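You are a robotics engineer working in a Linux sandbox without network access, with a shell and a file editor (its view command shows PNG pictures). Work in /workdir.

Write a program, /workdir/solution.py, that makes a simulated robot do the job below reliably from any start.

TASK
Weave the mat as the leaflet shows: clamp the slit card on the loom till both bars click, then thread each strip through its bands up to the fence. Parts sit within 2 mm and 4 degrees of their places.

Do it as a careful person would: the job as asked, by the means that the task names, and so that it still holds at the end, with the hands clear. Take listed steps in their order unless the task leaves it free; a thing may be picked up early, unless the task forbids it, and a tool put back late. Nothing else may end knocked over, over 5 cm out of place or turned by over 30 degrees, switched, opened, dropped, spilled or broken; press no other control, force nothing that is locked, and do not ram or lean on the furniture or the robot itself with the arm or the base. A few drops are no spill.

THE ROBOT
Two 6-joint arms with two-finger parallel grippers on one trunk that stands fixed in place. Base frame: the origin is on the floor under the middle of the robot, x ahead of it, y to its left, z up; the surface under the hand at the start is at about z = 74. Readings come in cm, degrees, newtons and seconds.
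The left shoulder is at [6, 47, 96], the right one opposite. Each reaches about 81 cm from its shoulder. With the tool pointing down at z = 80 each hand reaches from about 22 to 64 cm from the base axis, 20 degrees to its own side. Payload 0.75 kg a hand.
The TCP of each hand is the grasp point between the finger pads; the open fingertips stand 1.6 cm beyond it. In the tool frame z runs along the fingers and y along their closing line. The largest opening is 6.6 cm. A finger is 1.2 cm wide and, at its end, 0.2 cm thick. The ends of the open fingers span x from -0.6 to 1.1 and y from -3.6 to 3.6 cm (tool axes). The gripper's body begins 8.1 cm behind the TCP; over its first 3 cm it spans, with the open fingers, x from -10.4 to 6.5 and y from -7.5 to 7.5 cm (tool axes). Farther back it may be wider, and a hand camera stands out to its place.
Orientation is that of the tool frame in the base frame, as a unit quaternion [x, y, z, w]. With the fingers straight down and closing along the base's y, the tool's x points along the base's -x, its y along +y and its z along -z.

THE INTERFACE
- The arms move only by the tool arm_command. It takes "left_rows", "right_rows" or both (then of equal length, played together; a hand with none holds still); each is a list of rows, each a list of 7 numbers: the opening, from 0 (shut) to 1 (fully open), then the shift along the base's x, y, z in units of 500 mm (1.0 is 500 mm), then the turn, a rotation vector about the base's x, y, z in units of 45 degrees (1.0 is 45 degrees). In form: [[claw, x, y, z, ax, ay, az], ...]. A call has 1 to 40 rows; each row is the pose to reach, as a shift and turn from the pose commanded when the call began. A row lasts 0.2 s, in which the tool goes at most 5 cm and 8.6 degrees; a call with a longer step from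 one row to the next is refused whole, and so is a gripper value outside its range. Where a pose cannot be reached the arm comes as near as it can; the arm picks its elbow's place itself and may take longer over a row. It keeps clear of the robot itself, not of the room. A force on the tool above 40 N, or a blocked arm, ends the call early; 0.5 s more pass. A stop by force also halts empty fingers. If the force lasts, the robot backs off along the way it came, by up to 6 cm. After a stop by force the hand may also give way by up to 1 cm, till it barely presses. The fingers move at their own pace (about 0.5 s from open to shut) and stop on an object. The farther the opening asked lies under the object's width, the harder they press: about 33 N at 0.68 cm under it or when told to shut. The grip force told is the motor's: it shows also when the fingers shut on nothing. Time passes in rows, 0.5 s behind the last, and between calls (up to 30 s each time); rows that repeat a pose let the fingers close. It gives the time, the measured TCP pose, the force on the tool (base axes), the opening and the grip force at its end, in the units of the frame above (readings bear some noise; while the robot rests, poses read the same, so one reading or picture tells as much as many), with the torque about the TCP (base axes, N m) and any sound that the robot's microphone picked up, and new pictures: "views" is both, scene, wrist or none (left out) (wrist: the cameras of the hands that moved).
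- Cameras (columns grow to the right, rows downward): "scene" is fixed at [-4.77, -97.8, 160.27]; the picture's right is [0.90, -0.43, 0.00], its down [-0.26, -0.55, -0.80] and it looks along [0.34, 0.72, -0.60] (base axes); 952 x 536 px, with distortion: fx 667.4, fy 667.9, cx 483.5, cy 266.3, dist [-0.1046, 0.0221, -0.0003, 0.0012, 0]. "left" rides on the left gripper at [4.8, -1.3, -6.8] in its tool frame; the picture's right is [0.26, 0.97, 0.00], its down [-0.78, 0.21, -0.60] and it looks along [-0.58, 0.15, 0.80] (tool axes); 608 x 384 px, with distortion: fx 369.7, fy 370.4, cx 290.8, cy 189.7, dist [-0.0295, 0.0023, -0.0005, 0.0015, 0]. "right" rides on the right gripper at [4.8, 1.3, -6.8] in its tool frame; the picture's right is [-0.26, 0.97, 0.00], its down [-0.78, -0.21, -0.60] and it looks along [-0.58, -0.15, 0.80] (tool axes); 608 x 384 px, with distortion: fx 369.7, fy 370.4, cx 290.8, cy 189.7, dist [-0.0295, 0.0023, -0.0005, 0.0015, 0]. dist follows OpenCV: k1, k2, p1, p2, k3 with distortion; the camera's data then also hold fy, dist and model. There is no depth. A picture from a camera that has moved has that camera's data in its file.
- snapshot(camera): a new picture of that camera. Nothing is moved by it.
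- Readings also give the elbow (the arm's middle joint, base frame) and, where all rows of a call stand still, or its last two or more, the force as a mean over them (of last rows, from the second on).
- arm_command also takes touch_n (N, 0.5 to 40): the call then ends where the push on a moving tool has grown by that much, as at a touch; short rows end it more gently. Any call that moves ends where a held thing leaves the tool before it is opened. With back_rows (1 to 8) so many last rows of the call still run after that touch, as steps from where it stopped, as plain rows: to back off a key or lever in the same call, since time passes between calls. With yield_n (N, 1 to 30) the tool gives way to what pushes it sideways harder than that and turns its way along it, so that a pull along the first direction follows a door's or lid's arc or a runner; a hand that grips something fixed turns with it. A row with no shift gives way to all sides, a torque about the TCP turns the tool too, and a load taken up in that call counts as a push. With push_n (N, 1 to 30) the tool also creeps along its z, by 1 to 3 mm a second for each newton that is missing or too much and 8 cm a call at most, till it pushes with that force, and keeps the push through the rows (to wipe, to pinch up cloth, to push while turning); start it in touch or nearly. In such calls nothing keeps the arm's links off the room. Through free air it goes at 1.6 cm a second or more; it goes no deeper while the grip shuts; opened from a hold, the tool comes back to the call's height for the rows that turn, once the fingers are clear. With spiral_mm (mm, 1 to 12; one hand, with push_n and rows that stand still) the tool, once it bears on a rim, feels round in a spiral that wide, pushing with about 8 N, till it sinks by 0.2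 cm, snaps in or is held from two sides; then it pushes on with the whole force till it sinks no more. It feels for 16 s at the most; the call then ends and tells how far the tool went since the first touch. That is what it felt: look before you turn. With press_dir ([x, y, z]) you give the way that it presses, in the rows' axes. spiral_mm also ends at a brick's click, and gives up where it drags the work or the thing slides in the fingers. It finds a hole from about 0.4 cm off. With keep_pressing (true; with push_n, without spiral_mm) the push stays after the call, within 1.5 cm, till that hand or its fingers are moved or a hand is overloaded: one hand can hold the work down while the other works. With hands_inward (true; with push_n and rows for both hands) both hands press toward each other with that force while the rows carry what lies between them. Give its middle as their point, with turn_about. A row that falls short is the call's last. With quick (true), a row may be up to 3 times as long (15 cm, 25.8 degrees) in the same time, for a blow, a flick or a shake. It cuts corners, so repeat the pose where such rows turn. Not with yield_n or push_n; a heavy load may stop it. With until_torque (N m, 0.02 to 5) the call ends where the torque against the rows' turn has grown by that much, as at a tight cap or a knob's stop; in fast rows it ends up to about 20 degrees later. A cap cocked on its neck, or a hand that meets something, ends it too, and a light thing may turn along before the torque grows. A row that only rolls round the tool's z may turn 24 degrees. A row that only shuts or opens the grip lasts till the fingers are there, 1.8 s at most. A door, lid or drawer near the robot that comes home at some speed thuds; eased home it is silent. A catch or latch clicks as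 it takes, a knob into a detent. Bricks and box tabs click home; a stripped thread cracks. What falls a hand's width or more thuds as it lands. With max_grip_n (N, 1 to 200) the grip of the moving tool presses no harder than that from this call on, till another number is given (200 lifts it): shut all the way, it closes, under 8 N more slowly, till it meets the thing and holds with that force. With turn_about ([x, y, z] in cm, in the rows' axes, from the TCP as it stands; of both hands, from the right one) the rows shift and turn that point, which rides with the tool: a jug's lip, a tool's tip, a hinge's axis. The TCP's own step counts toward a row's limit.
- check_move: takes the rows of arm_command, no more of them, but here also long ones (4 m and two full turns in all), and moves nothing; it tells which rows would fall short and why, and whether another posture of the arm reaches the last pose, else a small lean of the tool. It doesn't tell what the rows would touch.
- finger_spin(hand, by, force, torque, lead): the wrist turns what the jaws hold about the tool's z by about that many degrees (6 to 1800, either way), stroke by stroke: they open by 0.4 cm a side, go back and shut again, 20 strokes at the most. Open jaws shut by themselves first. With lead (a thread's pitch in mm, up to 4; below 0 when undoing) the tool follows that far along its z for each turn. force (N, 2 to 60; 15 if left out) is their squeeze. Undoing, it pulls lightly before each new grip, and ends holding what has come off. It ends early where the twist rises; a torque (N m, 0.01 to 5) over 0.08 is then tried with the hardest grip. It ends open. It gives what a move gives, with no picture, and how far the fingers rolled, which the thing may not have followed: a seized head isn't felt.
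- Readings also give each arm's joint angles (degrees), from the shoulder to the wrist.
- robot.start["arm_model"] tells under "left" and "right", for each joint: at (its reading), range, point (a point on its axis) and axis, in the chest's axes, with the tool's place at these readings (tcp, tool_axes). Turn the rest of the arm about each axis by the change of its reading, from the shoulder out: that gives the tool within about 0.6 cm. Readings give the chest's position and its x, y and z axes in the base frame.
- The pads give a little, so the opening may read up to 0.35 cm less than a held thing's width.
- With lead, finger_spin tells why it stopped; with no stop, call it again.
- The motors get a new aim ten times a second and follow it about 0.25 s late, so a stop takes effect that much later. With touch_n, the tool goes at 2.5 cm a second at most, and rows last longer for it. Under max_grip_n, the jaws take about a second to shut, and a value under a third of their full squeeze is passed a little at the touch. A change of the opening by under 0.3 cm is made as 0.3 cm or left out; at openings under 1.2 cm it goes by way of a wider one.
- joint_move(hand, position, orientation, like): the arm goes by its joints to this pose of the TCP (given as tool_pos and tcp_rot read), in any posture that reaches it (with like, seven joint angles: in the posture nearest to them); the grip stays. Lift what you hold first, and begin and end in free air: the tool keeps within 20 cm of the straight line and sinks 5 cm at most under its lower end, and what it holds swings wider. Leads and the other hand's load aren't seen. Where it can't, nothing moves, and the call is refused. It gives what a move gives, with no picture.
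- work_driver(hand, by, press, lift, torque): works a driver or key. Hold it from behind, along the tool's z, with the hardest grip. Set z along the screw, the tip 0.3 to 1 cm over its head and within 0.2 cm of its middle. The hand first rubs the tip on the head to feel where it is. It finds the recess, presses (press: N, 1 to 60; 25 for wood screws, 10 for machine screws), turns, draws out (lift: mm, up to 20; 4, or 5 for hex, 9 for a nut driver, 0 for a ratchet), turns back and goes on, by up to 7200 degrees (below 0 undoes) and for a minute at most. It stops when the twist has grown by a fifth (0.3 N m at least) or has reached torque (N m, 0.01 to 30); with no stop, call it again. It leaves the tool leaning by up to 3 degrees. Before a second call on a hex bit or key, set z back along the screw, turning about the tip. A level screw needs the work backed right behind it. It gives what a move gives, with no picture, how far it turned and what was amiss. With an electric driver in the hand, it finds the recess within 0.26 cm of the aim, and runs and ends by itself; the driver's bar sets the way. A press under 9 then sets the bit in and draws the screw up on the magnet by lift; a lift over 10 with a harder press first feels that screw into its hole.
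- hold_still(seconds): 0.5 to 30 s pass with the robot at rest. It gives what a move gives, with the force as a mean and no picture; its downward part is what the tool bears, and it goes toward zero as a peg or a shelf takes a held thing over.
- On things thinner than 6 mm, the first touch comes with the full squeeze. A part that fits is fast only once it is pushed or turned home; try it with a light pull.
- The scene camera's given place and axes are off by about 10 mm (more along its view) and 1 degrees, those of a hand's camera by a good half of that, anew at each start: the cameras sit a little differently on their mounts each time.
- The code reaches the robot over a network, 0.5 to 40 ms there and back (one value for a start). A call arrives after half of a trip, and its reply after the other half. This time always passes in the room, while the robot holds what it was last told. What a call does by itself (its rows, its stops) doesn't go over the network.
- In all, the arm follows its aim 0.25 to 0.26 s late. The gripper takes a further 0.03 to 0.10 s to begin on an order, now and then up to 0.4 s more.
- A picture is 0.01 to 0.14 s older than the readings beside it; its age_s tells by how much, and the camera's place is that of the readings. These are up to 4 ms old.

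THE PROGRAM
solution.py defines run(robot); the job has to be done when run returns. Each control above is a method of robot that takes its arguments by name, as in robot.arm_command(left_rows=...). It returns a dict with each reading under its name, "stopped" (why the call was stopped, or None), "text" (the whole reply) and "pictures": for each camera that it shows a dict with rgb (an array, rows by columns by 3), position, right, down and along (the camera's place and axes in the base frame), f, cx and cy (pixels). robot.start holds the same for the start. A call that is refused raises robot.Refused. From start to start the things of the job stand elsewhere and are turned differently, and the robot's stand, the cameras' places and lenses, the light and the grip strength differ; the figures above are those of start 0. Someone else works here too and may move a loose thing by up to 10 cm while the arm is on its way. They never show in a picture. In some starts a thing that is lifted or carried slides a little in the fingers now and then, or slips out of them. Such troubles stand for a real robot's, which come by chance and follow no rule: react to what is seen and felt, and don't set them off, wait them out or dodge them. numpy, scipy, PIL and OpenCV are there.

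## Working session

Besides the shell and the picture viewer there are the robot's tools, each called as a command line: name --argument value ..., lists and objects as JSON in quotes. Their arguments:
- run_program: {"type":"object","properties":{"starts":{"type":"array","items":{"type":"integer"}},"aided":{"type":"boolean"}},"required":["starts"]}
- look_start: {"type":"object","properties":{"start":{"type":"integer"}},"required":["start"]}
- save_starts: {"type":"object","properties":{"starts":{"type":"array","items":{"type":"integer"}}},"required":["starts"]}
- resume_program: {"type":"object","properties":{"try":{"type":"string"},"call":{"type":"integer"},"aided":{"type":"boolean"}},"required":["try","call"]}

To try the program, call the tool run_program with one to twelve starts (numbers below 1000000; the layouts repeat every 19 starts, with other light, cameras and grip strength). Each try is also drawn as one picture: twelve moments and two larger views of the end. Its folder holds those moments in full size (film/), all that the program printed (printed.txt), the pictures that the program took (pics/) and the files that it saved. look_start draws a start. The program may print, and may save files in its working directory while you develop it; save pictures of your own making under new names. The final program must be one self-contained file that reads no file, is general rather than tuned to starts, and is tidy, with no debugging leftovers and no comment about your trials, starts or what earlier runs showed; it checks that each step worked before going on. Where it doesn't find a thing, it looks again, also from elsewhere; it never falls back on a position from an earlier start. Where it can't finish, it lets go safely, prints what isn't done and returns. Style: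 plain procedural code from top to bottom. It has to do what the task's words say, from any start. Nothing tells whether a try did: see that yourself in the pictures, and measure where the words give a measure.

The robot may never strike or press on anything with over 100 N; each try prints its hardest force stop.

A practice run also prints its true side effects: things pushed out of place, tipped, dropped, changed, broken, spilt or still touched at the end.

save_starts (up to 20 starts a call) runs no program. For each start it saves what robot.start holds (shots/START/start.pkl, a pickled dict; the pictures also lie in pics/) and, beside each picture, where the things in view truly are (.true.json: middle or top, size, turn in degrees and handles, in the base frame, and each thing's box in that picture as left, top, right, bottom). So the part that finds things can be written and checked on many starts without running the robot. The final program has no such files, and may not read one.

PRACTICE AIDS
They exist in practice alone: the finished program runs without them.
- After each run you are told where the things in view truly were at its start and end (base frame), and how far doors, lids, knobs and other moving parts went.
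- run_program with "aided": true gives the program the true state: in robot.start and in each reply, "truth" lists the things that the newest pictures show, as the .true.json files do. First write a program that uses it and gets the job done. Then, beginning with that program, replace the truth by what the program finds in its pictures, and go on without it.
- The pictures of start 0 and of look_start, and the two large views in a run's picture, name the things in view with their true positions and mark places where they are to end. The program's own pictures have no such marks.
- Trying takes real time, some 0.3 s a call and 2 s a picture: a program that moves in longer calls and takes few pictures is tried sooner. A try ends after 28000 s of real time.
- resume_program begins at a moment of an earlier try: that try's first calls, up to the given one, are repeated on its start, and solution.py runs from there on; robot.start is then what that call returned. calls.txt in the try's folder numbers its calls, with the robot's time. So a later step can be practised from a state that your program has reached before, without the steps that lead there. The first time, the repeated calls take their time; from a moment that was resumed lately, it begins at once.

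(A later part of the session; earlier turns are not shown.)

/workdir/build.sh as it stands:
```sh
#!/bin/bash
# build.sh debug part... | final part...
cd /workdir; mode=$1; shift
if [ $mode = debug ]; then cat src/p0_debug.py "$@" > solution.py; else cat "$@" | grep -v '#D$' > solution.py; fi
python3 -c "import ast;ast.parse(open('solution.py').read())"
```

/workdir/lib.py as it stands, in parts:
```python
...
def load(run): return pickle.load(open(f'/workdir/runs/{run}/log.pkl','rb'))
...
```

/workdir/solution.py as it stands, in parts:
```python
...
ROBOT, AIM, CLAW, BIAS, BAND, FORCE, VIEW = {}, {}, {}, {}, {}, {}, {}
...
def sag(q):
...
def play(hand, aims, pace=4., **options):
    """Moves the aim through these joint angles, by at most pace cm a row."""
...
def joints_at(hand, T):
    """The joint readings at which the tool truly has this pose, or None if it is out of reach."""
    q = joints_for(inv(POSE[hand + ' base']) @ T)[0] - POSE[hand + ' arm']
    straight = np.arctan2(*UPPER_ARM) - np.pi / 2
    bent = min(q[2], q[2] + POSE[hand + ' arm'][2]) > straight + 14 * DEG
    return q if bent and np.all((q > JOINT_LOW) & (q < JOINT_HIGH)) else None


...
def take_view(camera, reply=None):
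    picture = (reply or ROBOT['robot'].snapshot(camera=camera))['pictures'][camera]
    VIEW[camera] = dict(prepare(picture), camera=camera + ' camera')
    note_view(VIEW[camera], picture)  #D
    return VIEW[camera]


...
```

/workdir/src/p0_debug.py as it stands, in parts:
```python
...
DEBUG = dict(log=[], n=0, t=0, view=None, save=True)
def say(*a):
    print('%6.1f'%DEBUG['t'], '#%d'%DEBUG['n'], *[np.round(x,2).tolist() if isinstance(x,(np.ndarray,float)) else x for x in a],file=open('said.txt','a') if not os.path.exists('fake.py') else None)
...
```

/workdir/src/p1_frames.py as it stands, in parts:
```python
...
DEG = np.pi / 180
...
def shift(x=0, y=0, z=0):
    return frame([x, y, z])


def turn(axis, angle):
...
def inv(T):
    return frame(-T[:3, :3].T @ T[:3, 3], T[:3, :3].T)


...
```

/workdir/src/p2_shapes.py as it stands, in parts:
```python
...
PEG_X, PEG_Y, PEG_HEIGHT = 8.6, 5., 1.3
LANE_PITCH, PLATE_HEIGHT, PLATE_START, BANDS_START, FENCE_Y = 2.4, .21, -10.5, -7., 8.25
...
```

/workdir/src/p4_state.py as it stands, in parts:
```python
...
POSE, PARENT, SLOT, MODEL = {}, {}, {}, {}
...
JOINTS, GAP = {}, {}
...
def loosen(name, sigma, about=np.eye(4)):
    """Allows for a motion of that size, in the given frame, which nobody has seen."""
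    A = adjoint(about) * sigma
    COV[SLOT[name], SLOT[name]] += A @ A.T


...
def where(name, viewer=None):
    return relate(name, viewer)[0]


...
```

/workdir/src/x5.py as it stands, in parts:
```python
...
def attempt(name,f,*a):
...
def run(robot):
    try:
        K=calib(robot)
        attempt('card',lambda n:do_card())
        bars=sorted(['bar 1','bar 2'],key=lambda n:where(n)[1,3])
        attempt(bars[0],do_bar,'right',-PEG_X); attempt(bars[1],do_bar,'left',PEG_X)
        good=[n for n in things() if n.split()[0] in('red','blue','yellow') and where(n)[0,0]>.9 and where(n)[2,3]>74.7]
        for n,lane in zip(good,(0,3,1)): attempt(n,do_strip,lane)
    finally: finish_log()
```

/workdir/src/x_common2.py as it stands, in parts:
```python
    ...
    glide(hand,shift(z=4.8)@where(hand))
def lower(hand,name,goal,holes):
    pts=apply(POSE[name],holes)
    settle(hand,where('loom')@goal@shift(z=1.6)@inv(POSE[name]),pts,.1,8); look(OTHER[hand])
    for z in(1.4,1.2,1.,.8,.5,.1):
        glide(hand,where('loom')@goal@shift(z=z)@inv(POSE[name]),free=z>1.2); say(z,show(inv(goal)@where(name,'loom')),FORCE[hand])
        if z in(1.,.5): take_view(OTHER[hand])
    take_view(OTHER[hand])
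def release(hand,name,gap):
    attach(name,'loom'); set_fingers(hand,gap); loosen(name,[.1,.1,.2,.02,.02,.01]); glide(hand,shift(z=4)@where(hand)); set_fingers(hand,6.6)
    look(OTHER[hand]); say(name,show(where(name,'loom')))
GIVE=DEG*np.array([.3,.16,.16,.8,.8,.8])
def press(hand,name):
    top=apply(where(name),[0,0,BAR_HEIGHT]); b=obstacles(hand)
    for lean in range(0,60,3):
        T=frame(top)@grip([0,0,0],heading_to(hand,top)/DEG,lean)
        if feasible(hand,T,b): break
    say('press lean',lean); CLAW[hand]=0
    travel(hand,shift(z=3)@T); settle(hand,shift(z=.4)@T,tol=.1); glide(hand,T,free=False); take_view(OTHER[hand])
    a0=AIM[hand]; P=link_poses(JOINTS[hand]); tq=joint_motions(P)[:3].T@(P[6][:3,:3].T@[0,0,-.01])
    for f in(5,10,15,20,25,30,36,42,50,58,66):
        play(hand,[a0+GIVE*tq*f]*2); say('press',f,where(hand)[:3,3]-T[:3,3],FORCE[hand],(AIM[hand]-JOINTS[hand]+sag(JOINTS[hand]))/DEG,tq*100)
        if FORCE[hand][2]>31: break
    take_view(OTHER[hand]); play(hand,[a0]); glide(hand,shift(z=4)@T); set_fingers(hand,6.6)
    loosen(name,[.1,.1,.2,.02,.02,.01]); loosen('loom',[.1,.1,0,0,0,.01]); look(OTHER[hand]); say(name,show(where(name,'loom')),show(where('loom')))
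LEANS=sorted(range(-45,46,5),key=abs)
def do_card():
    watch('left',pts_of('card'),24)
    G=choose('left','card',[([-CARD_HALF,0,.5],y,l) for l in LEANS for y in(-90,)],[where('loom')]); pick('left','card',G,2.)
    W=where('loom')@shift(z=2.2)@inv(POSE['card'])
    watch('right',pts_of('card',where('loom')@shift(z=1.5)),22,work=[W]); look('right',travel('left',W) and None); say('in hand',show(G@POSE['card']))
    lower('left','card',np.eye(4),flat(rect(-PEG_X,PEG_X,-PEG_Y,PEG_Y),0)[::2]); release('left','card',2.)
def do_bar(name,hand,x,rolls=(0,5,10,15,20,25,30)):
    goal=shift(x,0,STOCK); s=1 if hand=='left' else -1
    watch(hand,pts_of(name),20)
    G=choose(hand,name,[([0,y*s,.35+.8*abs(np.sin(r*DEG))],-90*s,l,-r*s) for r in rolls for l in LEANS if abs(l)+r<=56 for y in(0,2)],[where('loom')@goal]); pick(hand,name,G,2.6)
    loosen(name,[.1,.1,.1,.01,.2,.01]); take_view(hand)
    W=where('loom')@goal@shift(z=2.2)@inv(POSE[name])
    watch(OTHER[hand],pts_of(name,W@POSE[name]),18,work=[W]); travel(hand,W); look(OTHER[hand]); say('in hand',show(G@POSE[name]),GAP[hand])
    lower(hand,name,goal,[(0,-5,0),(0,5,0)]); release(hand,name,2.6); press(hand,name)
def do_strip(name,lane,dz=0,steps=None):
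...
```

View /workdir/my/a.png

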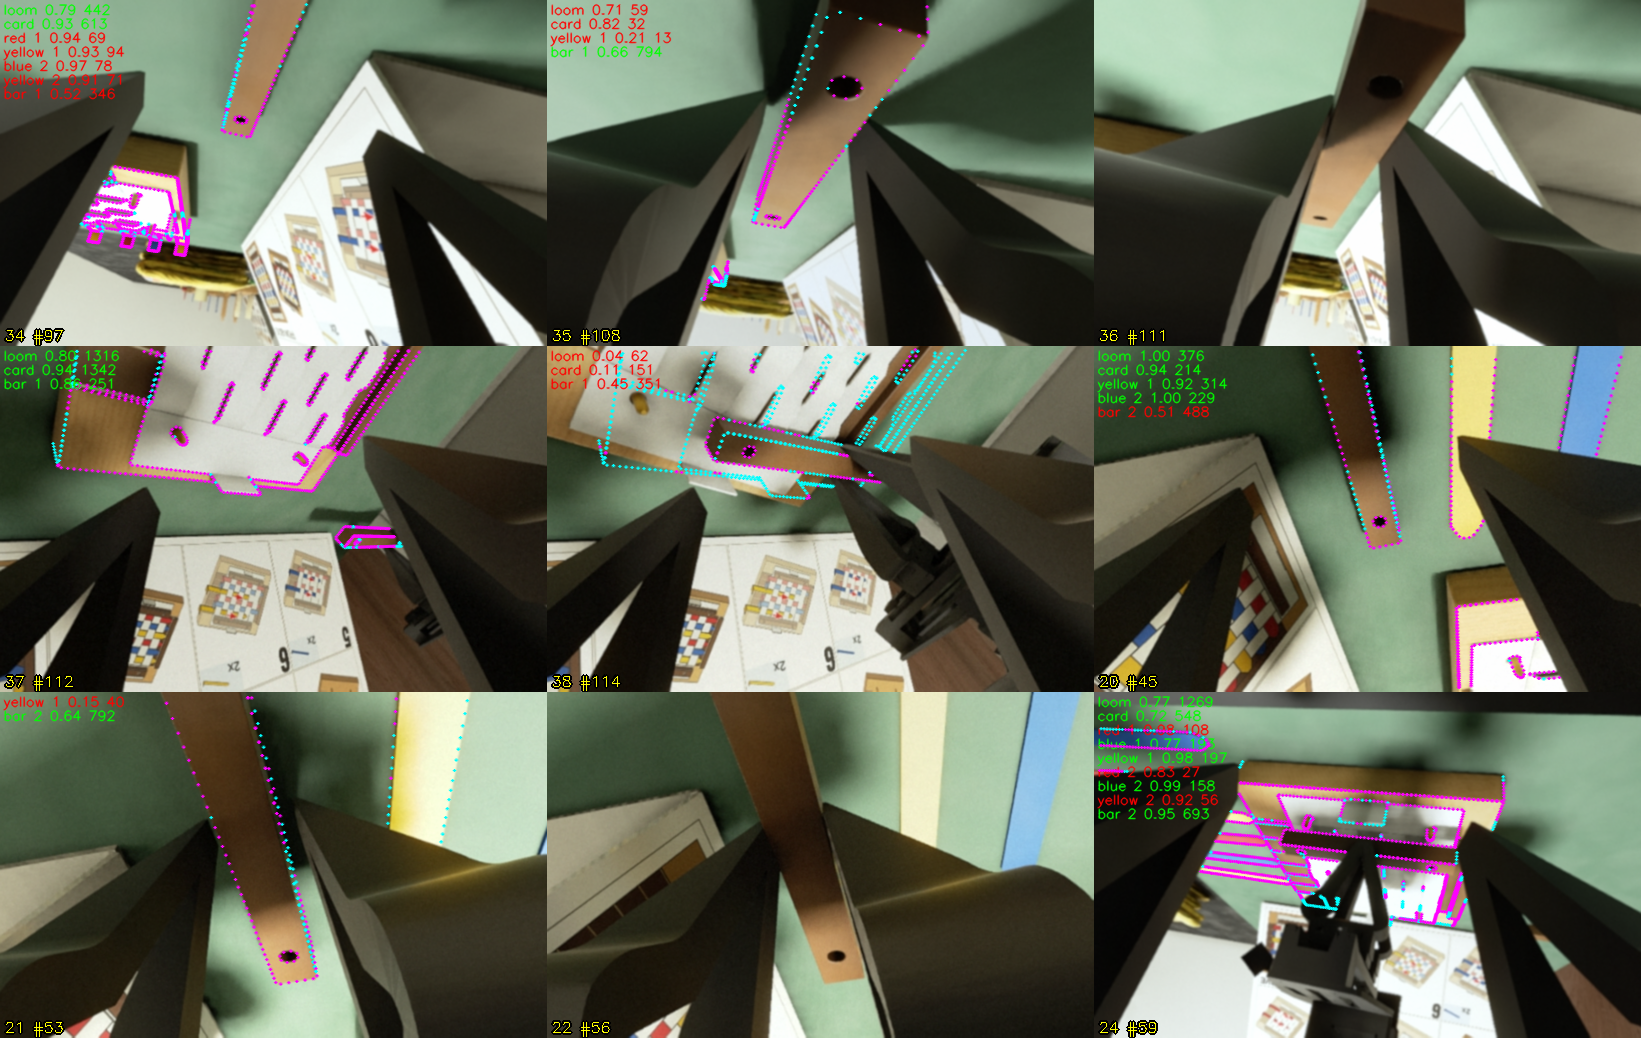

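```bash
cd /workdir && cat > moves.py <<'EOF'
import pickle,sys,numpy as np
L=pickle.load(open(f'runs/{sys.argv[1]}/log.pkl','rb')); last=None
for e in L:
    if 'r' in e:
        for t in e['r'].get('truth',[]):
            if 'loom' in t['name']:
                c=(t['centre'],t['yaw'])
                if c!=last: print(e['n'],e['r']['time'],c)
                last=c
EOF
python3 moves.py 008_start1; python3 moves.py 008_start7;  python3 moves.py 008_start18 | head -20; grep -vE "look|view|stops so|press [0-9]|settle" runs/008_start1/said.txt | cut -c1-130 | grep -vE "^ *[0-9.]+ #[0-9]+ -?[0-9]" | sed -n 1,70p
```

```text
0 0.0 ([45.5, -1.9, 76.9], -90.0)
122 181.7 ([45.5, -1.8, 76.9], -90.0)
172 236.4 ([45.3, -2.2, 76.9], -91.0)
240 317.8 ([45.3, -2.1, 76.9], -91.0)
243 320.1 ([45.5, -2.2, 76.9], -92.0)
0 0.0 ([45.5, 3.1, 76.9], -90.0)
184 241.1 ([45.6, 3.1, 76.9], -90.0)
0 0.0 ([40.5, -6.9, 76.9], -90.0)
113 170.4 ([40.8, -9.7, 76.9], -102.0)
196 254.7 ([40.8, -9.5, 76.9], -102.0)
271 343.6 ([40.9, -9.5, 76.9], -102.0)
274 346.8 ([40.9, -9.4, 76.9], -102.0)
291 361.7 ([40.6, -9.6, 77.2], -104.0)
293 364.1 ([39.6, -9.6, 77.3], -109.0)
295 370.0 ([39.6, -9.5, 77.2], -109.0)
297 372.1 ([39.6, -9.5, 77.2], -110.0)
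298 373.0 ([39.6, -9.5, 77.3], -109.0)
300 374.9 ([39.6, -9.5, 77.3], -110.0)
301 375.9 ([39.6, -9.4, 77.2], -110.0)
306 381.6 ([39.6, -9.4, 77.3], -110.0)
307 382.9 ([39.6, -9.3, 77.3], -110.0)
310 385.8 ([39.6, -9.3, 77.4], -110.0)
311 387.2 ([39.6, -9.2, 77.4], -110.0)
313 388.6 ([39.5, -9.1, 77.5], -111.0)
316 394.9 ([39.5, -9.0, 77.5], -111.0)
319 397.3 ([39.5, -8.9, 77.5], -111.0)
320 398.6 ([39.6, -7.9, 77.5], -113.0)
  21.9 #7 left [-0.62, 0.06, -0.05, 2.31, 2.34, -2.54] [0.5, -0.22, -0.12, -0.13, 0.05, 0.0]
  38.0 #11 right [0.44, -0.04, -0.0, -0.7, -0.66, 2.4] [-0.16, -0.03, -0.04, 0.07, 0.01, 0.0]
  38.0 #14 refresh card {'name': 'slit card', 'centre': [45.5, 19.6, 75.9], 'size': [14.0, 22.4, 2.0], 'yaw': -88.0, 'tilt': 0, 'f
  41.3 #15 grip card ([-11.2, 0, 0.5], -90, 0)
  55.5 #21 gap 0.05 [0.03, 0.01, -0.08, 0.12, 0.07, -0.16]
  65.4 #25 in hand [-0.08, -0.07, -0.17, 0.06, 0.41, 0.1]
  79.3 #42 card [0.05, 0.01, 0.05, 0.21, -0.17, -0.05]
  79.3 #45 refresh bar 2 {'name': 'clamp bar', 'centre': [61.0, -22.4, 75.6], 'size': [13.2, 1.6, 1.4], 'yaw': -87.0, 'tilt': 0, '
  82.8 #46 grip bar 2 ([0, -2, np.float64(0.35)], 90, 5, 0)
 102.9 #58 gap 1.48 [-0.03, -0.15, -0.22, 0.14, 0.16, -0.03]
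 113.0 #63 in hand [0.0, -0.05, -0.2, -0.33, 0.37, 0.3] 1.48
 126.4 #79 bar 2 [-8.61, -0.01, 0.37, -0.11, 0.48, 0.12]
 126.4 #79 press lean 0
 135.6 #87 TEXT heard: snap
 145.3 #98 bar 2 [-8.59, 0.01, 0.27, 0.09, 0.91, 0.23] [45.46, -1.39, 77.67, -0.04, -0.05, 0.12]
 145.3 #101 refresh bar 1 {'name': 'clamp bar', 'centre': [61.0, 19.6, 75.6], 'size': [13.2, 1.6, 1.4], 'yaw': -93.0, 'tilt': 0, '
 151.8 #102 grip bar 1 ([0, 2, np.float64(0.35)], -90, 30, 0)
 167.6 #110 gap 1.48 [0.01, 0.0, -0.01, -0.04, -0.07, 0.33]
 176.1 #115 in hand [-0.01, -0.0, -0.0, 0.2, -1.75, -0.24] 1.48
 187.9 #130 bar 1 [8.67, 0.01, 0.31, 0.44, -0.1, 0.21]
 187.9 #130 press lean 24
 187.9 #130 make way right
 205.5 #144 TEXT heard: snap
 207.6 #146 TEXT stopped in row 2 (left hand): the force on the tool passed its limit at 40 N (the readings are from after the sto
 207.6 #146 TROUBLE the left arm was stopped: stopped in row 2 (left hand): the force on the tool passed its limit at 40 N (the re
 212.2 #152 refresh bar 1 {'name': 'clamp bar', 'centre': [54.1, -1.3, 78.6], 'size': [13.2, 1.6, 1.4], 'yaw': -90.0, 'tilt': 0, '
 213.8 #153 grip bar 1 ([0, 2, np.float64(0.35)], -90, 30, 0)
 216.9 #157 refresh bar 1 {'name': 'clamp bar', 'centre': [54.1, -1.3, 78.6], 'size': [13.2, 1.6, 1.4], 'yaw': -90.0, 'tilt': 0, '
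 234.0 #171 gap 1.48 [-0.89, 0.18, -0.41, 1.27, -1.52, 0.14]
 236.4 #172 TEXT stopped in row 6 (left hand): the held thing left the tool; the commanded pose is now the measured one
 236.4 #172 TROUBLE the left arm was stopped: stopped in row 6 (left hand): the held thing left the tool; the commanded pose is no
 239.0 #177 refresh bar 1 {'name': 'clamp bar', 'centre': [53.9, -1.8, 78.6], 'size': [13.2, 1.6, 1.4], 'yaw': -91.0, 'tilt': 0, '
 242.5 #178 grip bar 1 ([0, 2, np.float64(0.35)], -90, 35, 0)
 263.0 #193 gap 0.0 [-1.19, 0.32, -1.65, -1.08, -0.17, 0.35]
 270.7 #198 in hand [-0.42, 0.05, -2.03, 0.18, 1.1, -0.33] 0.0
 292.7 #220 bar 1 [8.61, -0.04, 1.83, -0.57, 16.63, -1.11]
 292.7 #220 press lean 24
 292.7 #220 make way right
 323.7 #246 bar 1 [8.61, -0.04, 1.83, -0.56, 16.64, -1.11] [45.46, -1.65, 77.67, -0.08, -0.0, -1.4]
 323.7 #249 refresh red 1 {'name': 'red card strip', 'centre': [46.4, -22.6, 75.9], 'size': [16.4, 1.7, 2.0], 'yaw': -88.0, 'tilt'
 326.7 #250 grip red 1 ([0, -8.2, 0.5], 0, 0)
 338.1 #260 gap 0.05 [0.12, -0.03, -0.04, 0.2, 0.32, 0.26]
 339.8 #262 in hand [0.09, 0.03, -0.01, 0.2, -0.31, 0.27]
 345.0 #264 in hand [-0.03, -0.02, 0.11, 0.44, -0.22, 0.42]
 375.9 #294 red 1 [-5.9, 0.06, 0.33, 0.23, -0.36, -0.01]
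 375.9 #297 refresh yellow 1 {'name': 'yellow card strip', 'centre': [56.0, -22.6, 75.9], 'size': [16.4, 1.7, 2.0], 'yaw': -92.0, 
 379.2 #298 grip yellow 1 ([0, -8.2, 0.5], 0, 0)
 387.4 #305 gap 0.03 [0.01, 0.07, 0.01, -0.29, 0.06, 0.04]
 389.1 #307 in hand [0.03, -0.07, -0.02, -0.08, -0.44, -0.0]
 393.8 #309 in hand [-0.02, -0.06, 0.06, 0.5, 0.11, 0.27]
 422.7 #339 yellow 1 [1.45, -0.09, 0.31, -0.1, 0.27, -0.42]
 422.7 #342 refresh red 2 {'name': 'red card strip', 'centre': [36.8, -22.6, 75.9], 'size': [16.4, 1.7, 2.0], 'yaw': -88.0, 'tilt'
 426.1 #343 grip red 2 ([0, -8.2, 0.5], 0, 0)
 435.0 #350 gap 0.05 [0.04, 0.08, -0.02, -0.23, -0.09, -0.27]
 436.7 #352 in hand [0.14, -0.08, -0.1, -0.42, -0.01, -0.33]
 440.6 #354 in hand [0.08, -0.06, -0.0, 0.25, 0.02, 0.05]
 471.6 #383 red 2 [-3.54, -0.01, 0.23, 0.17, 0.17, -0.3]
```

```bash
cd /workdir
python3 - <<'EOF'
p='/workdir/src/x_common2.py'; s=open(p).read()
s=s.replace("-90*s,l,-r*s)","-90*s,l,r*s)").replace("if abs(l)+r<=56 for y in(0,2)","if abs(l)+r<=66 for y in(0,2,3.5)")
s=s.replace("shift(z=2.2)@inv","shift(z=3.2)@inv")
s=s.replace("        play(hand,[a0+GIVE*tq*f]*2); say('press',f,where(hand)[:3,3]-T[:3,3],FORCE[hand],(AIM[hand]-JOINTS[hand]+sag(JOINTS[hand]))/DEG,tq*100)\n        if FORCE[hand][2]>31: break",
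"        r=play(hand,[a0+GIVE*tq*f]*2); say('press',f,where(hand)[:3,3]-T[:3,3],FORCE[hand])\n        if FORCE[hand][2]>29 or r.get('heard'): break")
s=s.replace("    loosen(name,[.1,.1,.1,.01,.2,.01]); take_view(hand)","    loosen(name,[.1,.1,.1,.01,.2,.01]); take_view(hand); tilt(name)")
s=s.replace("    lower(hand,name,goal,[(0,-5,0),(0,5,0)]); release(hand,name,2.6); press(hand,name)","""    tilt(name)
    for r in range(0,30,2):
        g=goal@shift(z=.3)@turn('y',-r*DEG)@shift(z=-.3)
        if joints_at(hand,where('loom')@g@shift(.5,0,1)@inv(POSE[name])) is not None: break
    say('place roll',r)
    lower(hand,name,g,[(0,-5,0),(0,5,0)],r); tilt(name); release(hand,name,2.6); tilt(name); press(hand,name); tilt(name)
def tilt(name):
    c=[t for t in DEBUG['reply'].get('truth',[]) if 'bar' in t['name']]
    if c: t=min(c,key=lambda t:np.linalg.norm(t['centre']-where(name)[:3,3])); say('TRUE',t['centre'],t['yaw'],t['tilt'],t['foot_top_z'],GAP)""")
s=s.replace("def lower(hand,name,goal,holes):","def lower(hand,name,goal,holes,r=0):").replace("where('loom')@goal@shift(z=1.6)@inv","where('loom')@shift(z=1.6)@goal@inv").replace("where('loom')@goal@shift(z=z)@inv","where('loom')@shift(z=z)@goal@inv").replace("    for z in(1.4,1.2,1.,.8,.5,.1):","    for z in(1.4,1.2,1.,.8,.5,.1)[:6-(r>6)]:")
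s=s.replace(".35+.8*abs(np.sin(r*DEG))",".3+.8*abs(np.sin(r*DEG))")
open(p,'w').write(s)
p='/workdir/src/x5.py'; s=open(p).read()
s=s.replace("attempt(bars[0],do_bar,'right',-PEG_X); attempt(bars[1],do_bar,'left',PEG_X)","x=PEG_X*(1 if K[1]>0 else -1); attempt(bars[0],do_bar,'right',-x); attempt(bars[1],do_bar,'left',x)").replace("zip(good,(0,3,1))","zip(good,(5,))")
open(p,'w').write(s)
EOF
./build.sh debug src/p[1-6]*.py src/x_common.py src/x_common2.py src/x5.py; export OPENBLAS_NUM_THREADS=1; for s in 8 2 4 5 0 15; do echo $s; python3 fake.py $s blind | grep -E "grip|TROUBLE|lean|roll" | cut -c1-200; done
```

```text
8
  36.0 #15 grip card ([-11.2, 0, 0.5], -90, 0)
  75.2 #48 grip bar 2 ([0, 0, np.float64(0.5070552360820166)], 90, 25, -15)
  96.8 #60 place roll 0
 114.1 #77 press lean 9
 148.5 #104 grip bar 1 ([0, 3.5, np.float64(0.43891854213354425)], -90, 25, 10)
 171.6 #119 place roll 0
 182.0 #129 press lean 27
 212.4 #156 grip red 1 ([0, -8.2, 0.5], 180, -25)
2
  34.8 #15 grip card ([-11.2, 0, 0.5], -90, 10)
  75.0 #48 TROUBLE no grip
  79.7 #54 TROUBLE no grip
  83.2 #60 TROUBLE no grip
  88.7 #66 grip bar 1 ([0, 3.5, np.float64(0.7)], -90, 5, 30)
 108.3 #80 place roll 0
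 125.8 #97 press lean 12
 153.1 #119 grip red 1 ([0, -8.2, 0.5], 180, -30)
4
  33.4 #15 grip card ([-11.2, 0, 0.5], -90, 15)
  75.8 #48 grip bar 2 ([0, 0, np.float64(0.43891854213354425)], 90, 25, -10)
  98.5 #65 place roll 0
 108.9 #75 press lean 21
 136.0 #97 grip bar 1 ([0, 3.5, np.float64(0.5070552360820166)], -90, 20, 15)
 159.3 #110 place roll 0
 176.4 #127 press lean 15
 204.8 #154 grip blue 1 ([0, -8.2, 0.5], 180, -5)
5
  35.6 #15 grip card ([-11.2, 0, 0.5], -90, 0)
  84.4 #54 grip bar 2 ([0, -2, np.float64(0.6380946093925596)], 90, 10, -25)
 109.4 #66 place roll 0
 126.1 #83 press lean 21
 155.4 #105 grip bar 1 ([0, 2, np.float64(0.36972459419812653)], -90, 20, 5)
 177.1 #118 place roll 0
 187.5 #128 press lean 18
 213.4 #150 TROUBLE no grip
 217.3 #156 TROUBLE no grip
 220.6 #162 TROUBLE no grip
0
  35.4 #15 grip card ([-11.2, 0, 0.5], -90, 0)
  75.4 #48 grip bar 2 ([0, -3.5, np.float64(0.3)], 90, 5, 0)
  89.5 #55 place roll 0
 106.2 #72 press lean 3
 134.1 #98 grip bar 1 ([0, 2, np.float64(0.3)], -90, 20, 0)
 156.8 #113 place roll 0
 167.2 #123 press lean 15
 197.0 #150 grip red 1 ([0, -8.2, 0.5], 180, -15)
15
  33.2 #15 grip card ([-11.2, 0, 0.5], -90, 15)
  75.6 #48 grip bar 2 ([0, 0, np.float64(0.43891854213354425)], 90, 25, -10)
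  98.1 #65 place roll 0
 108.5 #75 press lean 21
 134.3 #96 TROUBLE no grip
 138.0 #102 TROUBLE no grip
 142.1 #108 TROUBLE no grip
 147.2 #114 grip red 1 ([0, -8.2, 0.5], 180, -5)
```

```bash
cd /workdir && sed -i 's/rolls=(0,5,10,15,20,25,30)/rolls=(0,5,10,15,20,25,30,35,40)/; s/LEANS=sorted(range(-45,46,5)/LEANS=sorted(range(-60,61,5)/' src/x_common2.py; ./build.sh debug src/p[1-6]*.py src/x_common.py src/x_common2.py src/x5.py; export OPENBLAS_NUM_THREADS=1; for s in 2 5; do echo $s; python3 fake.py $s blind | grep -E "grip|TROUBLE|lean|roll" | cut -c1-200; done
```

```text
2
  34.8 #15 grip card ([-11.2, 0, 0.5], -90, 10)
  75.0 #48 TROUBLE no grip
  79.7 #54 TROUBLE no grip
  83.2 #60 TROUBLE no grip
  88.7 #66 grip bar 1 ([0, 3.5, np.float64(0.7)], -90, 5, 30)
 108.3 #80 place roll 0
 125.8 #97 press lean 12
 153.1 #119 grip red 1 ([0, -8.2, 0.5], 180, -30)
5
  35.6 #15 grip card ([-11.2, 0, 0.5], -90, 0)
  84.4 #54 grip bar 2 ([0, -2, np.float64(0.6380946093925596)], 90, 10, -25)
 109.4 #66 place roll 0
 126.1 #83 press lean 21
 155.4 #105 grip bar 1 ([0, 2, np.float64(0.36972459419812653)], -90, 20, 5)
 177.1 #118 place roll 0
 187.5 #128 press lean 18
 213.4 #150 TROUBLE no grip
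 217.3 #156 TROUBLE no grip
 220.6 #162 TROUBLE no grip
```

run_program --starts '[8,4,5,2]' --aided true

```text
start 8: the program ran to its end; ended at 273 s after 201 calls; force stops 0; side effects: none; picture: runs/009_start8/film.png
truly, at the start (base frame, cm): slit card middle [50.5, 24.6, 75.9], turned -88.0 degrees; red card strip middle [51.4, -17.6, 75.9], turned -88.0 degrees; blue card strip middle [33.8, -26.1, 75.9], turned -114.0 degrees; yellow card strip middle [61.0, -17.6, 75.9], turned -92.0 degrees; red card strip middle [41.8, -17.6, 75.9], turned -88.0 degrees; blue card strip middle [56.2, -17.6, 75.9], turned -90.0 degrees; yellow card strip middle [46.6, -17.6, 75.9], turned -92.0 degrees; clamp bar middle [66.0, 24.6, 75.6], turned -93.0 degrees; clamp bar middle [66.0, -17.4, 75.6], turned -87.0 degrees; weaving loom middle [50.5, 3.1, 76.9], turned -90.0 degrees; weaving board middle [61.5, 3.6, 74.4], turned -90.0 degrees
truly, at the end (base frame, cm): slit card middle [50.5, 3.7, 78.7], turned -90.0 degrees; red card strip middle [56.6, 3.4, 78.8], turned -90.0 degrees; blue card strip middle [33.8, -26.1, 75.9], turned -114.0 degrees; yellow card strip middle [61.0, -17.6, 75.9], turned -92.0 degrees; red card strip middle [41.8, -17.6, 75.9], turned -88.0 degrees; blue card strip middle [56.2, -17.6, 75.9], turned -90.0 degrees; yellow card strip middle [46.6, -17.6, 75.9], turned -92.0 degrees; clamp bar middle [59.1, 3.6, 78.6], turned -90.0 degrees; clamp bar middle [41.9, 3.6, 78.6], turned -90.0 degrees; weaving loom middle [50.5, 3.1, 76.9], turned -90.0 degrees; weaving board middle [61.5, 3.6, 74.4], turned -90.0 degrees; mat leaflet middle [79.9, 3.6, 88.2], turned -90.0 degrees; yellow painting t-shirt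 middle [63.2, -37.5, 79.2], its own corners (two of the hem, then the upper outer ends) [[74.2, -35.0, 79.5], [73.9, -42.5, 78.9], [66.0, -44.2, 79.1], [66.2, -31.2, 79.2]], the middle of its top edge [74.3, -37.3, 79.1], 28% lying open; folded yellow t-shirt middle [64.0, -38.4, 77.1], turned -89.0 degrees; folded yellow t-shirt middle [65.0, -38.0, 75.0], turned -91.0 degrees

start 4: the program ran to its end; ended at 236 s after 186 calls; force stops 0; side effects: none; picture: runs/009_start4/film.png
truly, at the start (base frame, cm): slit card middle [50.5, 14.6, 75.9], turned -88.0 degrees; red card strip middle [33.3, -36.0, 76.0], turned -94.0 degrees; blue card strip middle [37.0, -27.6, 75.9], turned -90.0 degrees; yellow card strip middle [61.0, -27.6, 75.9], turned -92.0 degrees; red card strip middle [41.8, -27.6, 75.9], turned -88.0 degrees; blue card strip middle [56.2, -27.6, 75.9], turned -90.0 degrees; yellow card strip middle [28.8, -34.7, 75.0], turned 89.0 degrees; clamp bar middle [66.0, 14.6, 75.6], turned -93.0 degrees; clamp bar middle [66.0, -27.4, 75.6], turned -87.0 degrees; weaving loom middle [50.5, -6.9, 76.9], turned -90.0 degrees; yellow painting t-shirt middle [63.2, -47.5, 79.2], its own corners (two of the hem, then the upper outer ends) [[74.2, -45.0, 79.5], [73.9, -52.5, 78.9], [66.0, -54.2, 79.1], [66.2, -41.2, 79.2]], the middle of its top edge [74.3, -47.3, 79.1], 28% lying open; folded yellow t-shirt middle [64.0, -48.4, 77.1], turned -89.0 degrees; weaving board middle [61.5, -6.4, 74.4], turned -90.0 degrees; folded yellow t-shirt middle [65.0, -48.0, 75.0], turned -91.0 degrees; white wavy ring middle [59.0, -66.8, 74.5], turned -38.0 degrees
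truly, at the end (base frame, cm): slit card middle [50.5, -6.3, 78.7], turned -90.0 degrees; red card strip middle [33.3, -36.0, 76.0], turned -94.0 degrees; blue card strip middle [56.4, -6.4, 78.9], turned -90.0 degrees; yellow card strip middle [61.0, -27.6, 75.9], turned -92.0 degrees; red card strip middle [41.8, -27.6, 75.9], turned -88.0 degrees; blue card strip middle [56.2, -27.6, 75.9], turned -90.0 degrees; yellow card strip middle [28.8, -34.7, 75.0], turned 89.0 degrees; clamp bar middle [41.9, -6.4, 78.6], turned -90.0 degrees; clamp bar middle [59.1, -6.4, 78.6], turned -90.0 degrees; weaving loom middle [50.5, -6.9, 76.9], turned -90.0 degrees; weaving board middle [61.5, -6.4, 74.4], turned -90.0 degrees; mat leaflet middle [79.9, -6.4, 88.2], turned -90.0 degrees; yellow painting t-shirt middle [63.2, -47.5, 79.2], its own corners (two of the hem, then the upper outer ends) [[74.2, -45.0, 79.5], [73.9, -52.5, 78.9], [66.0, -54.2, 79.1], [66.2, -41.2, 79.2]], the middle of its top edge [74.3, -47.3, 79.1], 28% lying open; folded yellow t-shirt middle [64.0, -48.4, 77.1], turned -89.0 degrees; folded yellow t-shirt middle [65.0, -48.0, 75.0], turned -91.0 degrees

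start 5: the program crashed; ended at 130 s after 87 calls; force stops 0; side effects: wv sheet is still touched; picture: runs/009_start5/film.png
truly, at the start (base frame, cm): slit card middle [51.5, 28.6, 75.9], turned 91.0 degrees; red card strip middle [51.4, -12.6, 75.9], turned -88.0 degrees; blue card strip middle [29.0, -20.6, 75.0], turned -87.0 degrees; yellow card strip middle [61.0, -12.6, 75.9], turned -92.0 degrees; red card strip middle [31.5, 2.3, 75.7], turned -105.0 degrees; blue card strip middle [39.2, -17.3, 75.9], turned 92.0 degrees; yellow card strip middle [46.6, -12.6, 75.9], turned -92.0 degrees; clamp bar middle [66.0, 29.6, 75.6], turned -93.0 degrees; clamp bar middle [66.0, -12.4, 75.6], turned -87.0 degrees; weaving loom middle [50.5, 8.1, 76.9], turned -90.0 degrees; yellow painting t-shirt middle [63.2, -32.5, 79.2], its own corners (two of the hem, then the upper outer ends) [[74.2, -30.0, 79.5], [73.9, -37.5, 78.9], [66.0, -39.2, 79.1], [66.2, -26.2, 79.2]], the middle of its top edge [74.3, -32.3, 79.1], 28% lying open; weaving board middle [61.5, 8.6, 74.4], turned -90.0 degrees; folded yellow t-shirt middle [64.0, -33.4, 77.1], turned -89.0 degrees; folded yellow t-shirt middle [65.0, -33.0, 75.0], turned -91.0 degrees
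truly, at the end (base frame, cm): slit card middle [49.8, 8.4, 78.8], turned -89.0 degrees; red card strip middle [51.4, -12.6, 75.9], turned -88.0 degrees; blue card strip middle [29.0, -20.6, 75.0], turned -87.0 degrees; yellow card strip middle [61.0, -12.6, 75.9], turned -92.0 degrees; red card strip middle [31.5, 2.3, 75.7], turned -105.0 degrees; blue card strip middle [39.2, -17.3, 75.9], turned 92.0 degrees; yellow card strip middle [46.6, -12.6, 75.9], turned -92.0 degrees; clamp bar middle [66.0, 29.6, 75.6], turned -93.0 degrees; clamp bar middle [41.3, 8.3, 78.7], turned -89.0 degrees; weaving loom middle [49.9, 7.9, 76.9], turned -89.0 degrees; weaving board middle [61.5, 8.6, 74.4], turned -90.0 degrees; mat leaflet middle [79.9, 8.6, 88.2], turned -90.0 degrees
Traceback (most recent call last):
  File "solution.py", line 937, in attempt
    try: refresh(name); return f(name,*a)
                               ~^^^^^^^^^
  File "solution.py", line 909, in do_bar
    lower(hand,name,g,[(0,-5,0),(0,5,0)],r); tilt(name); release(hand,name,2.6); tilt(name); press(hand,name); tilt(name)
                                                         ~~~~~~~^^^^^^^^^^^^^^^
  File "solution.py", line 874, in release
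    attach(name,'loom'); set_fingers(hand,gap); loosen(name,[.1,.1,.2,.02,.02,.01]); glide(hand,shift(z=4)@where(hand)); set_fingers(hand,6.6)
                                                                                     ~~~~~^^^^^^^^^^^^^^^^^^^^^^^^^^^^^
  File "solution.py", line 608, in glide
    raise Trouble(f'the {hand} arm does not reach')
<run_path>.Trouble: the right arm does not reach

During handling of the above exception, another exception occurred:

Traceback (most recent call last):
  File "solution.py", line 949, in run
    x=PEG_X*(1 if K[1]>0 else -1); attempt(bars[0],do_bar,'right',-x); attempt(bars[1],do_bar,'left',x)
                                   ~~~~~~~^^^^^^^^^^^^^^^^^^^^^^^^^^^
  File "solution.py", line 943, in attempt
    if where(h)[2,3]<85: glide(h,shift(z=4)@where(h))
                         ~~~~~^^^^^^^^^^^^^^^^^^^^^^^
  File "solution.py", line 608, in glide
    raise Trouble(f'the {hand} arm does not reach')
<run_path>.Trouble: the right arm does not reach

start 2: the program ran to its end; ended at 236 s after 177 calls; force stops 0; side effects: none; picture: runs/009_start2/film.png
truly, at the start (base frame, cm): slit card middle [55.5, 19.6, 75.9], turned -88.0 degrees; red card strip middle [56.4, -22.6, 75.9], turned -88.0 degrees; blue card strip middle [42.0, -22.6, 75.9], turned -90.0 degrees; yellow card strip middle [66.0, -22.6, 75.9], turned -92.0 degrees; red card strip middle [46.8, -22.6, 75.9], turned -88.0 degrees; blue card strip middle [61.2, -22.6, 75.9], turned -90.0 degrees; yellow card strip middle [34.7, -16.7, 75.0], turned 100.0 degrees; clamp bar middle [71.0, 19.6, 75.6], turned -93.0 degrees; clamp bar middle [71.0, -22.4, 75.6], turned -87.0 degrees; weaving loom middle [55.5, -1.9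, 76.9], turned -90.0 degrees; yellow painting t-shirt middle [68.2, -42.5, 79.2], its own corners (two of the hem, then the upper outer ends) [[79.2, -40.0, 79.5], [78.9, -47.5, 78.9], [71.0, -49.2, 79.1], [71.2, -36.2, 79.2]], the middle of its top edge [79.3, -42.3, 79.1], 28% lying open; folded yellow t-shirt middle [69.0, -43.4, 77.1], turned -89.0 degrees; folded yellow t-shirt middle [70.0, -43.0, 75.0], turned -91.0 degrees; weaving board middle [66.5, -1.4, 74.4], turned -90.0 degrees; white wavy ring middle [64.0, -61.8, 74.5], turned -38.0 degrees
truly, at the end (base frame, cm): slit card middle [56.1, 4.1, 78.7], turned -81.0 degrees; red card strip middle [62.9, -5.1, 78.8], turned -89.0 degrees; blue card strip middle [42.0, -22.6, 75.9], turned -90.0 degrees; yellow card strip middle [66.0, -22.6, 75.9], turned -92.0 degrees; red card strip middle [46.8, -22.6, 75.9], turned -88.0 degrees; blue card strip middle [61.2, -22.6, 75.9], turned -90.0 degrees; yellow card strip middle [34.7, -16.7, 75.0], turned 100.0 degrees; clamp bar middle [47.6, 2.7, 78.6], turned -81.0 degrees; clamp bar middle [71.0, -22.4, 75.6], turned -87.0 degrees; weaving loom middle [56.2, 3.5, 76.9], turned -81.0 degrees; weaving board middle [66.5, -1.4, 74.4], turned -90.0 degrees; mat leaflet middle [84.9, -1.4, 88.2], turned -90.0 degrees; yellow painting t-shirt middle [68.2, -42.5, 79.2], its own corners (two of the hem, then the upper outer ends) [[79.2, -40.0, 79.5], [78.9, -47.5, 78.9], [71.0, -49.2, 79.1], [71.2, -36.2, 79.2]], the middle of its top edge [79.3, -42.3, 79.1], 28% lying open; folded yellow t-shirt middle [69.0, -43.4, 77.1], turned -89.0 degrees; folded yellow t-shirt middle [70.0, -43.0, 75.0], turned -91.0 degrees
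```

```bash
cd /workdir && for s in 8 4 5 2; do echo == $s; python3 moves.py 009_start$s | head -8; grep -E "TRUE|grip|TROUBLE|roll|heard|lean|gap|in hand" runs/009_start$s/said.txt | sed 's/np.float64//' | cut -c1-130 | sed -n 4,40p; done
```

```text
== 8
0 0.0 ([50.5, 3.1, 76.9], -90.0)
  81.3 #47 grip bar 2 ([0, -3.5, (0.573616114660535)], 90, 5, -20)
  98.3 #57 gap 1.5 [-0.14, -0.23, -0.26, 0.86, 0.05, -0.04]
 100.0 #59 TRUE [66.0, -17.4, 80.3] -87.0 22 [79.4, 81.3] {'left': 6.6, 'right': 1.5}
 107.8 #62 in hand [-0.09, -0.29, -0.22, 0.19, -19.94, -1.18] 1.5
 107.8 #62 TRUE [41.7, 3.7, 81.9] -90.0 22 [80.9, 83.0] {'left': 6.6, 'right': 1.5}
 107.8 #62 place roll 0
 117.0 #73 TRUE [42.1, 3.8, 79.6] -90.0 1 [78.9, 80.4] {'left': 6.6, 'right': 1.5}
 121.9 #77 TRUE [41.9, 3.6, 78.7] -90.0 0 [78.0, 79.4] {'left': 6.6, 'right': 6.6}
 121.9 #77 press lean 12
 140.9 #91 TEXT heard: snap
 145.0 #96 TRUE [41.9, 3.6, 78.6] -90.0 0 [77.9, 79.3] {'left': 6.6, 'right': 6.54}
 148.8 #100 grip bar 1 ([0, 3.5, (0.36972459419812653)], -90, 25, 5)
 165.3 #111 gap 1.5 [0.05, 0.02, -0.08, -0.25, -0.5, -0.28]
 167.2 #113 TRUE [66.0, 24.7, 79.9] -93.0 2 [79.2, 80.7] {'left': 1.5, 'right': 6.54}
 172.8 #116 in hand [0.03, 0.05, -0.07, 0.82, -3.53, 0.26] 1.5
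 172.8 #116 TRUE [58.9, 3.5, 81.7] -90.0 3 [80.9, 82.4] {'left': 1.5, 'right': 6.54}
 172.8 #116 place roll 4
 184.4 #131 TRUE [59.1, 3.5, 79.5] -90.0 4 [78.8, 80.3] {'left': 1.5, 'right': 6.54}
 188.8 #135 TRUE [59.1, 3.6, 78.7] -90.0 0 [78.0, 79.4] {'left': 6.6, 'right': 6.54}
 188.8 #135 press lean 24
 202.0 #144 TEXT heard: snap
 206.3 #149 TRUE [59.1, 3.6, 78.6] -90.0 0 [77.9, 79.3] {'left': 6.57, 'right': 6.54}
 209.8 #153 grip red 1 ([0, -8.2, 0.5], 180, -30)
 233.3 #165 gap 0.03 [-0.03, -0.04, -0.04, -0.58, -0.22, -0.53]
 235.0 #167 in hand [0.12, -0.04, 0.13, 0.57, -0.52, -0.09]
 238.7 #169 in hand [0.12, -0.06, 0.14, 0.34, -0.29, -0.12]
== 4
0 0.0 ([50.5, -6.9, 76.9], -90.0)
  79.0 #46 grip bar 2 ([0, -3.5, (0.43891854213354425)], 90, 15, -10)
  90.5 #52 gap 1.48 [-0.02, -0.15, 0.03, 0.8, 0.06, -0.09]
  92.2 #54 TRUE [66.0, -27.4, 80.3] -87.0 12 [79.4, 81.1] {'left': 6.61, 'right': 1.48}
  97.8 #57 in hand [0.04, -0.09, 0.21, -0.4, -10.47, -0.16] 1.48
  97.8 #57 TRUE [59.1, -6.1, 82.0] -90.0 12 [81.1, 82.9] {'left': 6.61, 'right': 1.48}
  97.8 #57 place roll 10
 104.2 #67 TRUE [59.0, -6.3, 79.5] -90.0 11 [78.7, 80.4] {'left': 6.61, 'right': 1.48}
 108.8 #71 TRUE [59.1, -6.4, 78.7] -90.0 0 [78.0, 79.4] {'left': 6.61, 'right': 6.57}
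 108.8 #71 press lean 24
 121.8 #82 TEXT heard: snap
 127.3 #87 TRUE [59.1, -6.4, 78.6] -90.0 0 [77.9, 79.3] {'left': 6.61, 'right': 6.57}
 130.3 #91 grip bar 1 ([0, 3.5, (0.5070552360820166)], -90, 20, 15)
 140.0 #98 gap 1.48 [0.03, 0.05, -0.08, -0.32, 0.28, 0.14]
 141.7 #100 TRUE [66.0, 14.7, 80.3] -92.0 15 [79.4, 81.3] {'left': 1.48, 'right': 6.57}
 149.3 #103 in hand [0.22, 0.05, 0.14, 0.37, -15.31, 0.88] 1.48
 149.3 #103 TRUE [41.9, -6.6, 82.1] -89.0 16 [81.2, 83.0] {'left': 1.48, 'right': 6.57}
 149.3 #103 place roll 0
 158.0 #114 TRUE [41.9, -6.4, 78.7] -90.0 0 [78.0, 79.5] {'left': 1.48, 'right': 6.57}
 162.4 #118 TRUE [41.9, -6.4, 78.7] -90.0 0 [78.0, 79.4] {'left': 6.57, 'right': 6.57}
 162.4 #118 press lean 15
 175.8 #128 TEXT heard: snap
 179.8 #133 TRUE [41.9, -6.4, 78.6] -90.0 0 [77.9, 79.3] {'left': 6.57, 'right': 6.57}
 182.6 #137 grip blue 1 ([0, -8.2, 0.5], 180, -5)
 196.8 #149 gap 0.04 [0.0, -0.0, -0.02, 0.02, -0.06, -0.01]
 198.6 #151 in hand [-0.0, -0.09, -0.0, -0.02, -0.1, -0.03]
 205.2 #153 in hand [0.0, -0.08, 0.01, 0.05, -0.0, -0.07]
== 5
0 0.0 ([50.5, 8.1, 76.9], -90.0)
87 129.6 ([49.9, 7.9, 76.9], -89.0)
  81.8 #47 grip bar 2 ([0, -3.5, (0.6380946093925596)], 90, 5, -25)
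  85.7 #49 TROUBLE the right arm does not reach
  93.0 #57 grip bar 2 ([0, 0, (0.6380946093925596)], 90, 20, -25)
 105.6 #68 gap 1.5 [0.02, -0.31, -0.2, 0.7, 0.01, -0.18]
 107.7 #70 TRUE [66.3, -12.4, 80.5] -87.0 27 [79.5, 81.6] {'left': 6.6, 'right': 1.48}
 116.5 #73 in hand [-0.1, -0.11, -0.2, -0.97, -23.76, 0.71] 1.48
 116.5 #73 TRUE [41.8, 8.6, 82.1] -90.0 28 [81.1, 83.1] {'left': 6.6, 'right': 1.48}
 116.5 #73 place roll 4
 125.7 #84 TRUE [42.2, 8.8, 79.7] -90.0 5 [79.0, 80.5] {'left': 6.6, 'right': 1.48}
 127.2 #85 TROUBLE the right arm does not reach
== 2
0 0.0 ([55.5, -1.9, 76.9], -90.0)
163 212.0 ([55.9, -1.2, 76.9], -87.0)
165 214.2 ([56.0, -1.0, 76.9], -86.0)
166 217.0 ([56.3, -0.3, 76.9], -84.0)
167 219.3 ([56.5, 0.1, 76.9], -82.0)
169 222.1 ([56.5, 0.7, 76.9], -81.0)
170 225.0 ([56.6, 1.3, 76.9], -81.0)
171 228.0 ([56.6, 2.1, 76.9], -81.0)
  85.0 #52 TROUBLE no grip
  90.7 #59 TROUBLE no grip
  95.5 #65 TROUBLE no grip
 101.5 #71 grip bar 1 ([0, 3.5, (0.6380946093925596)], -90, 10, 25)
 105.5 #73 TROUBLE the left arm does not reach
 111.7 #80 grip bar 1 ([0, 3.5, (0.6380946093925596)], -90, 15, 25)
 123.2 #90 gap 1.5 [-0.04, 0.24, -0.22, -0.34, 0.01, -0.09]
 125.2 #92 TRUE [71.3, 19.7, 80.2] -92.0 27 [79.3, 81.2] {'left': 1.5, 'right': 6.6}
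 132.1 #95 in hand [0.27, -0.22, 0.02, 1.31, -22.0, 0.56] 1.47
 132.1 #95 TRUE [47.1, -1.3, 81.5] -88.0 26 [80.2, 82.8] {'left': 1.47, 'right': 6.6}
 132.1 #95 place roll 0
 142.6 #107 TRUE [46.9, -1.4, 78.8] -90.0 2 [78.0, 79.7] {'left': 1.47, 'right': 6.6}
 147.0 #111 TRUE [46.9, -1.4, 78.7] -90.0 0 [78.0, 79.4] {'left': 6.58, 'right': 6.6}
 147.0 #111 press lean 12
 162.4 #123 TEXT heard: snap
 166.4 #128 TRUE [46.9, -1.4, 78.6] -90.0 0 [77.9, 79.3] {'left': 6.58, 'right': 6.6}
 169.9 #132 grip red 1 ([0, -8.2, 0.5], 180, -30)
 186.6 #143 gap 0.02 [0.22, -0.0, -0.04, 0.1, 0.88, -0.66]
 188.1 #145 in hand [-0.12, -0.03, -0.12, 0.15, 0.91, -0.65]
 192.3 #147 in hand [-0.18, -0.04, -0.14, -0.42, -0.08, -0.09]
```

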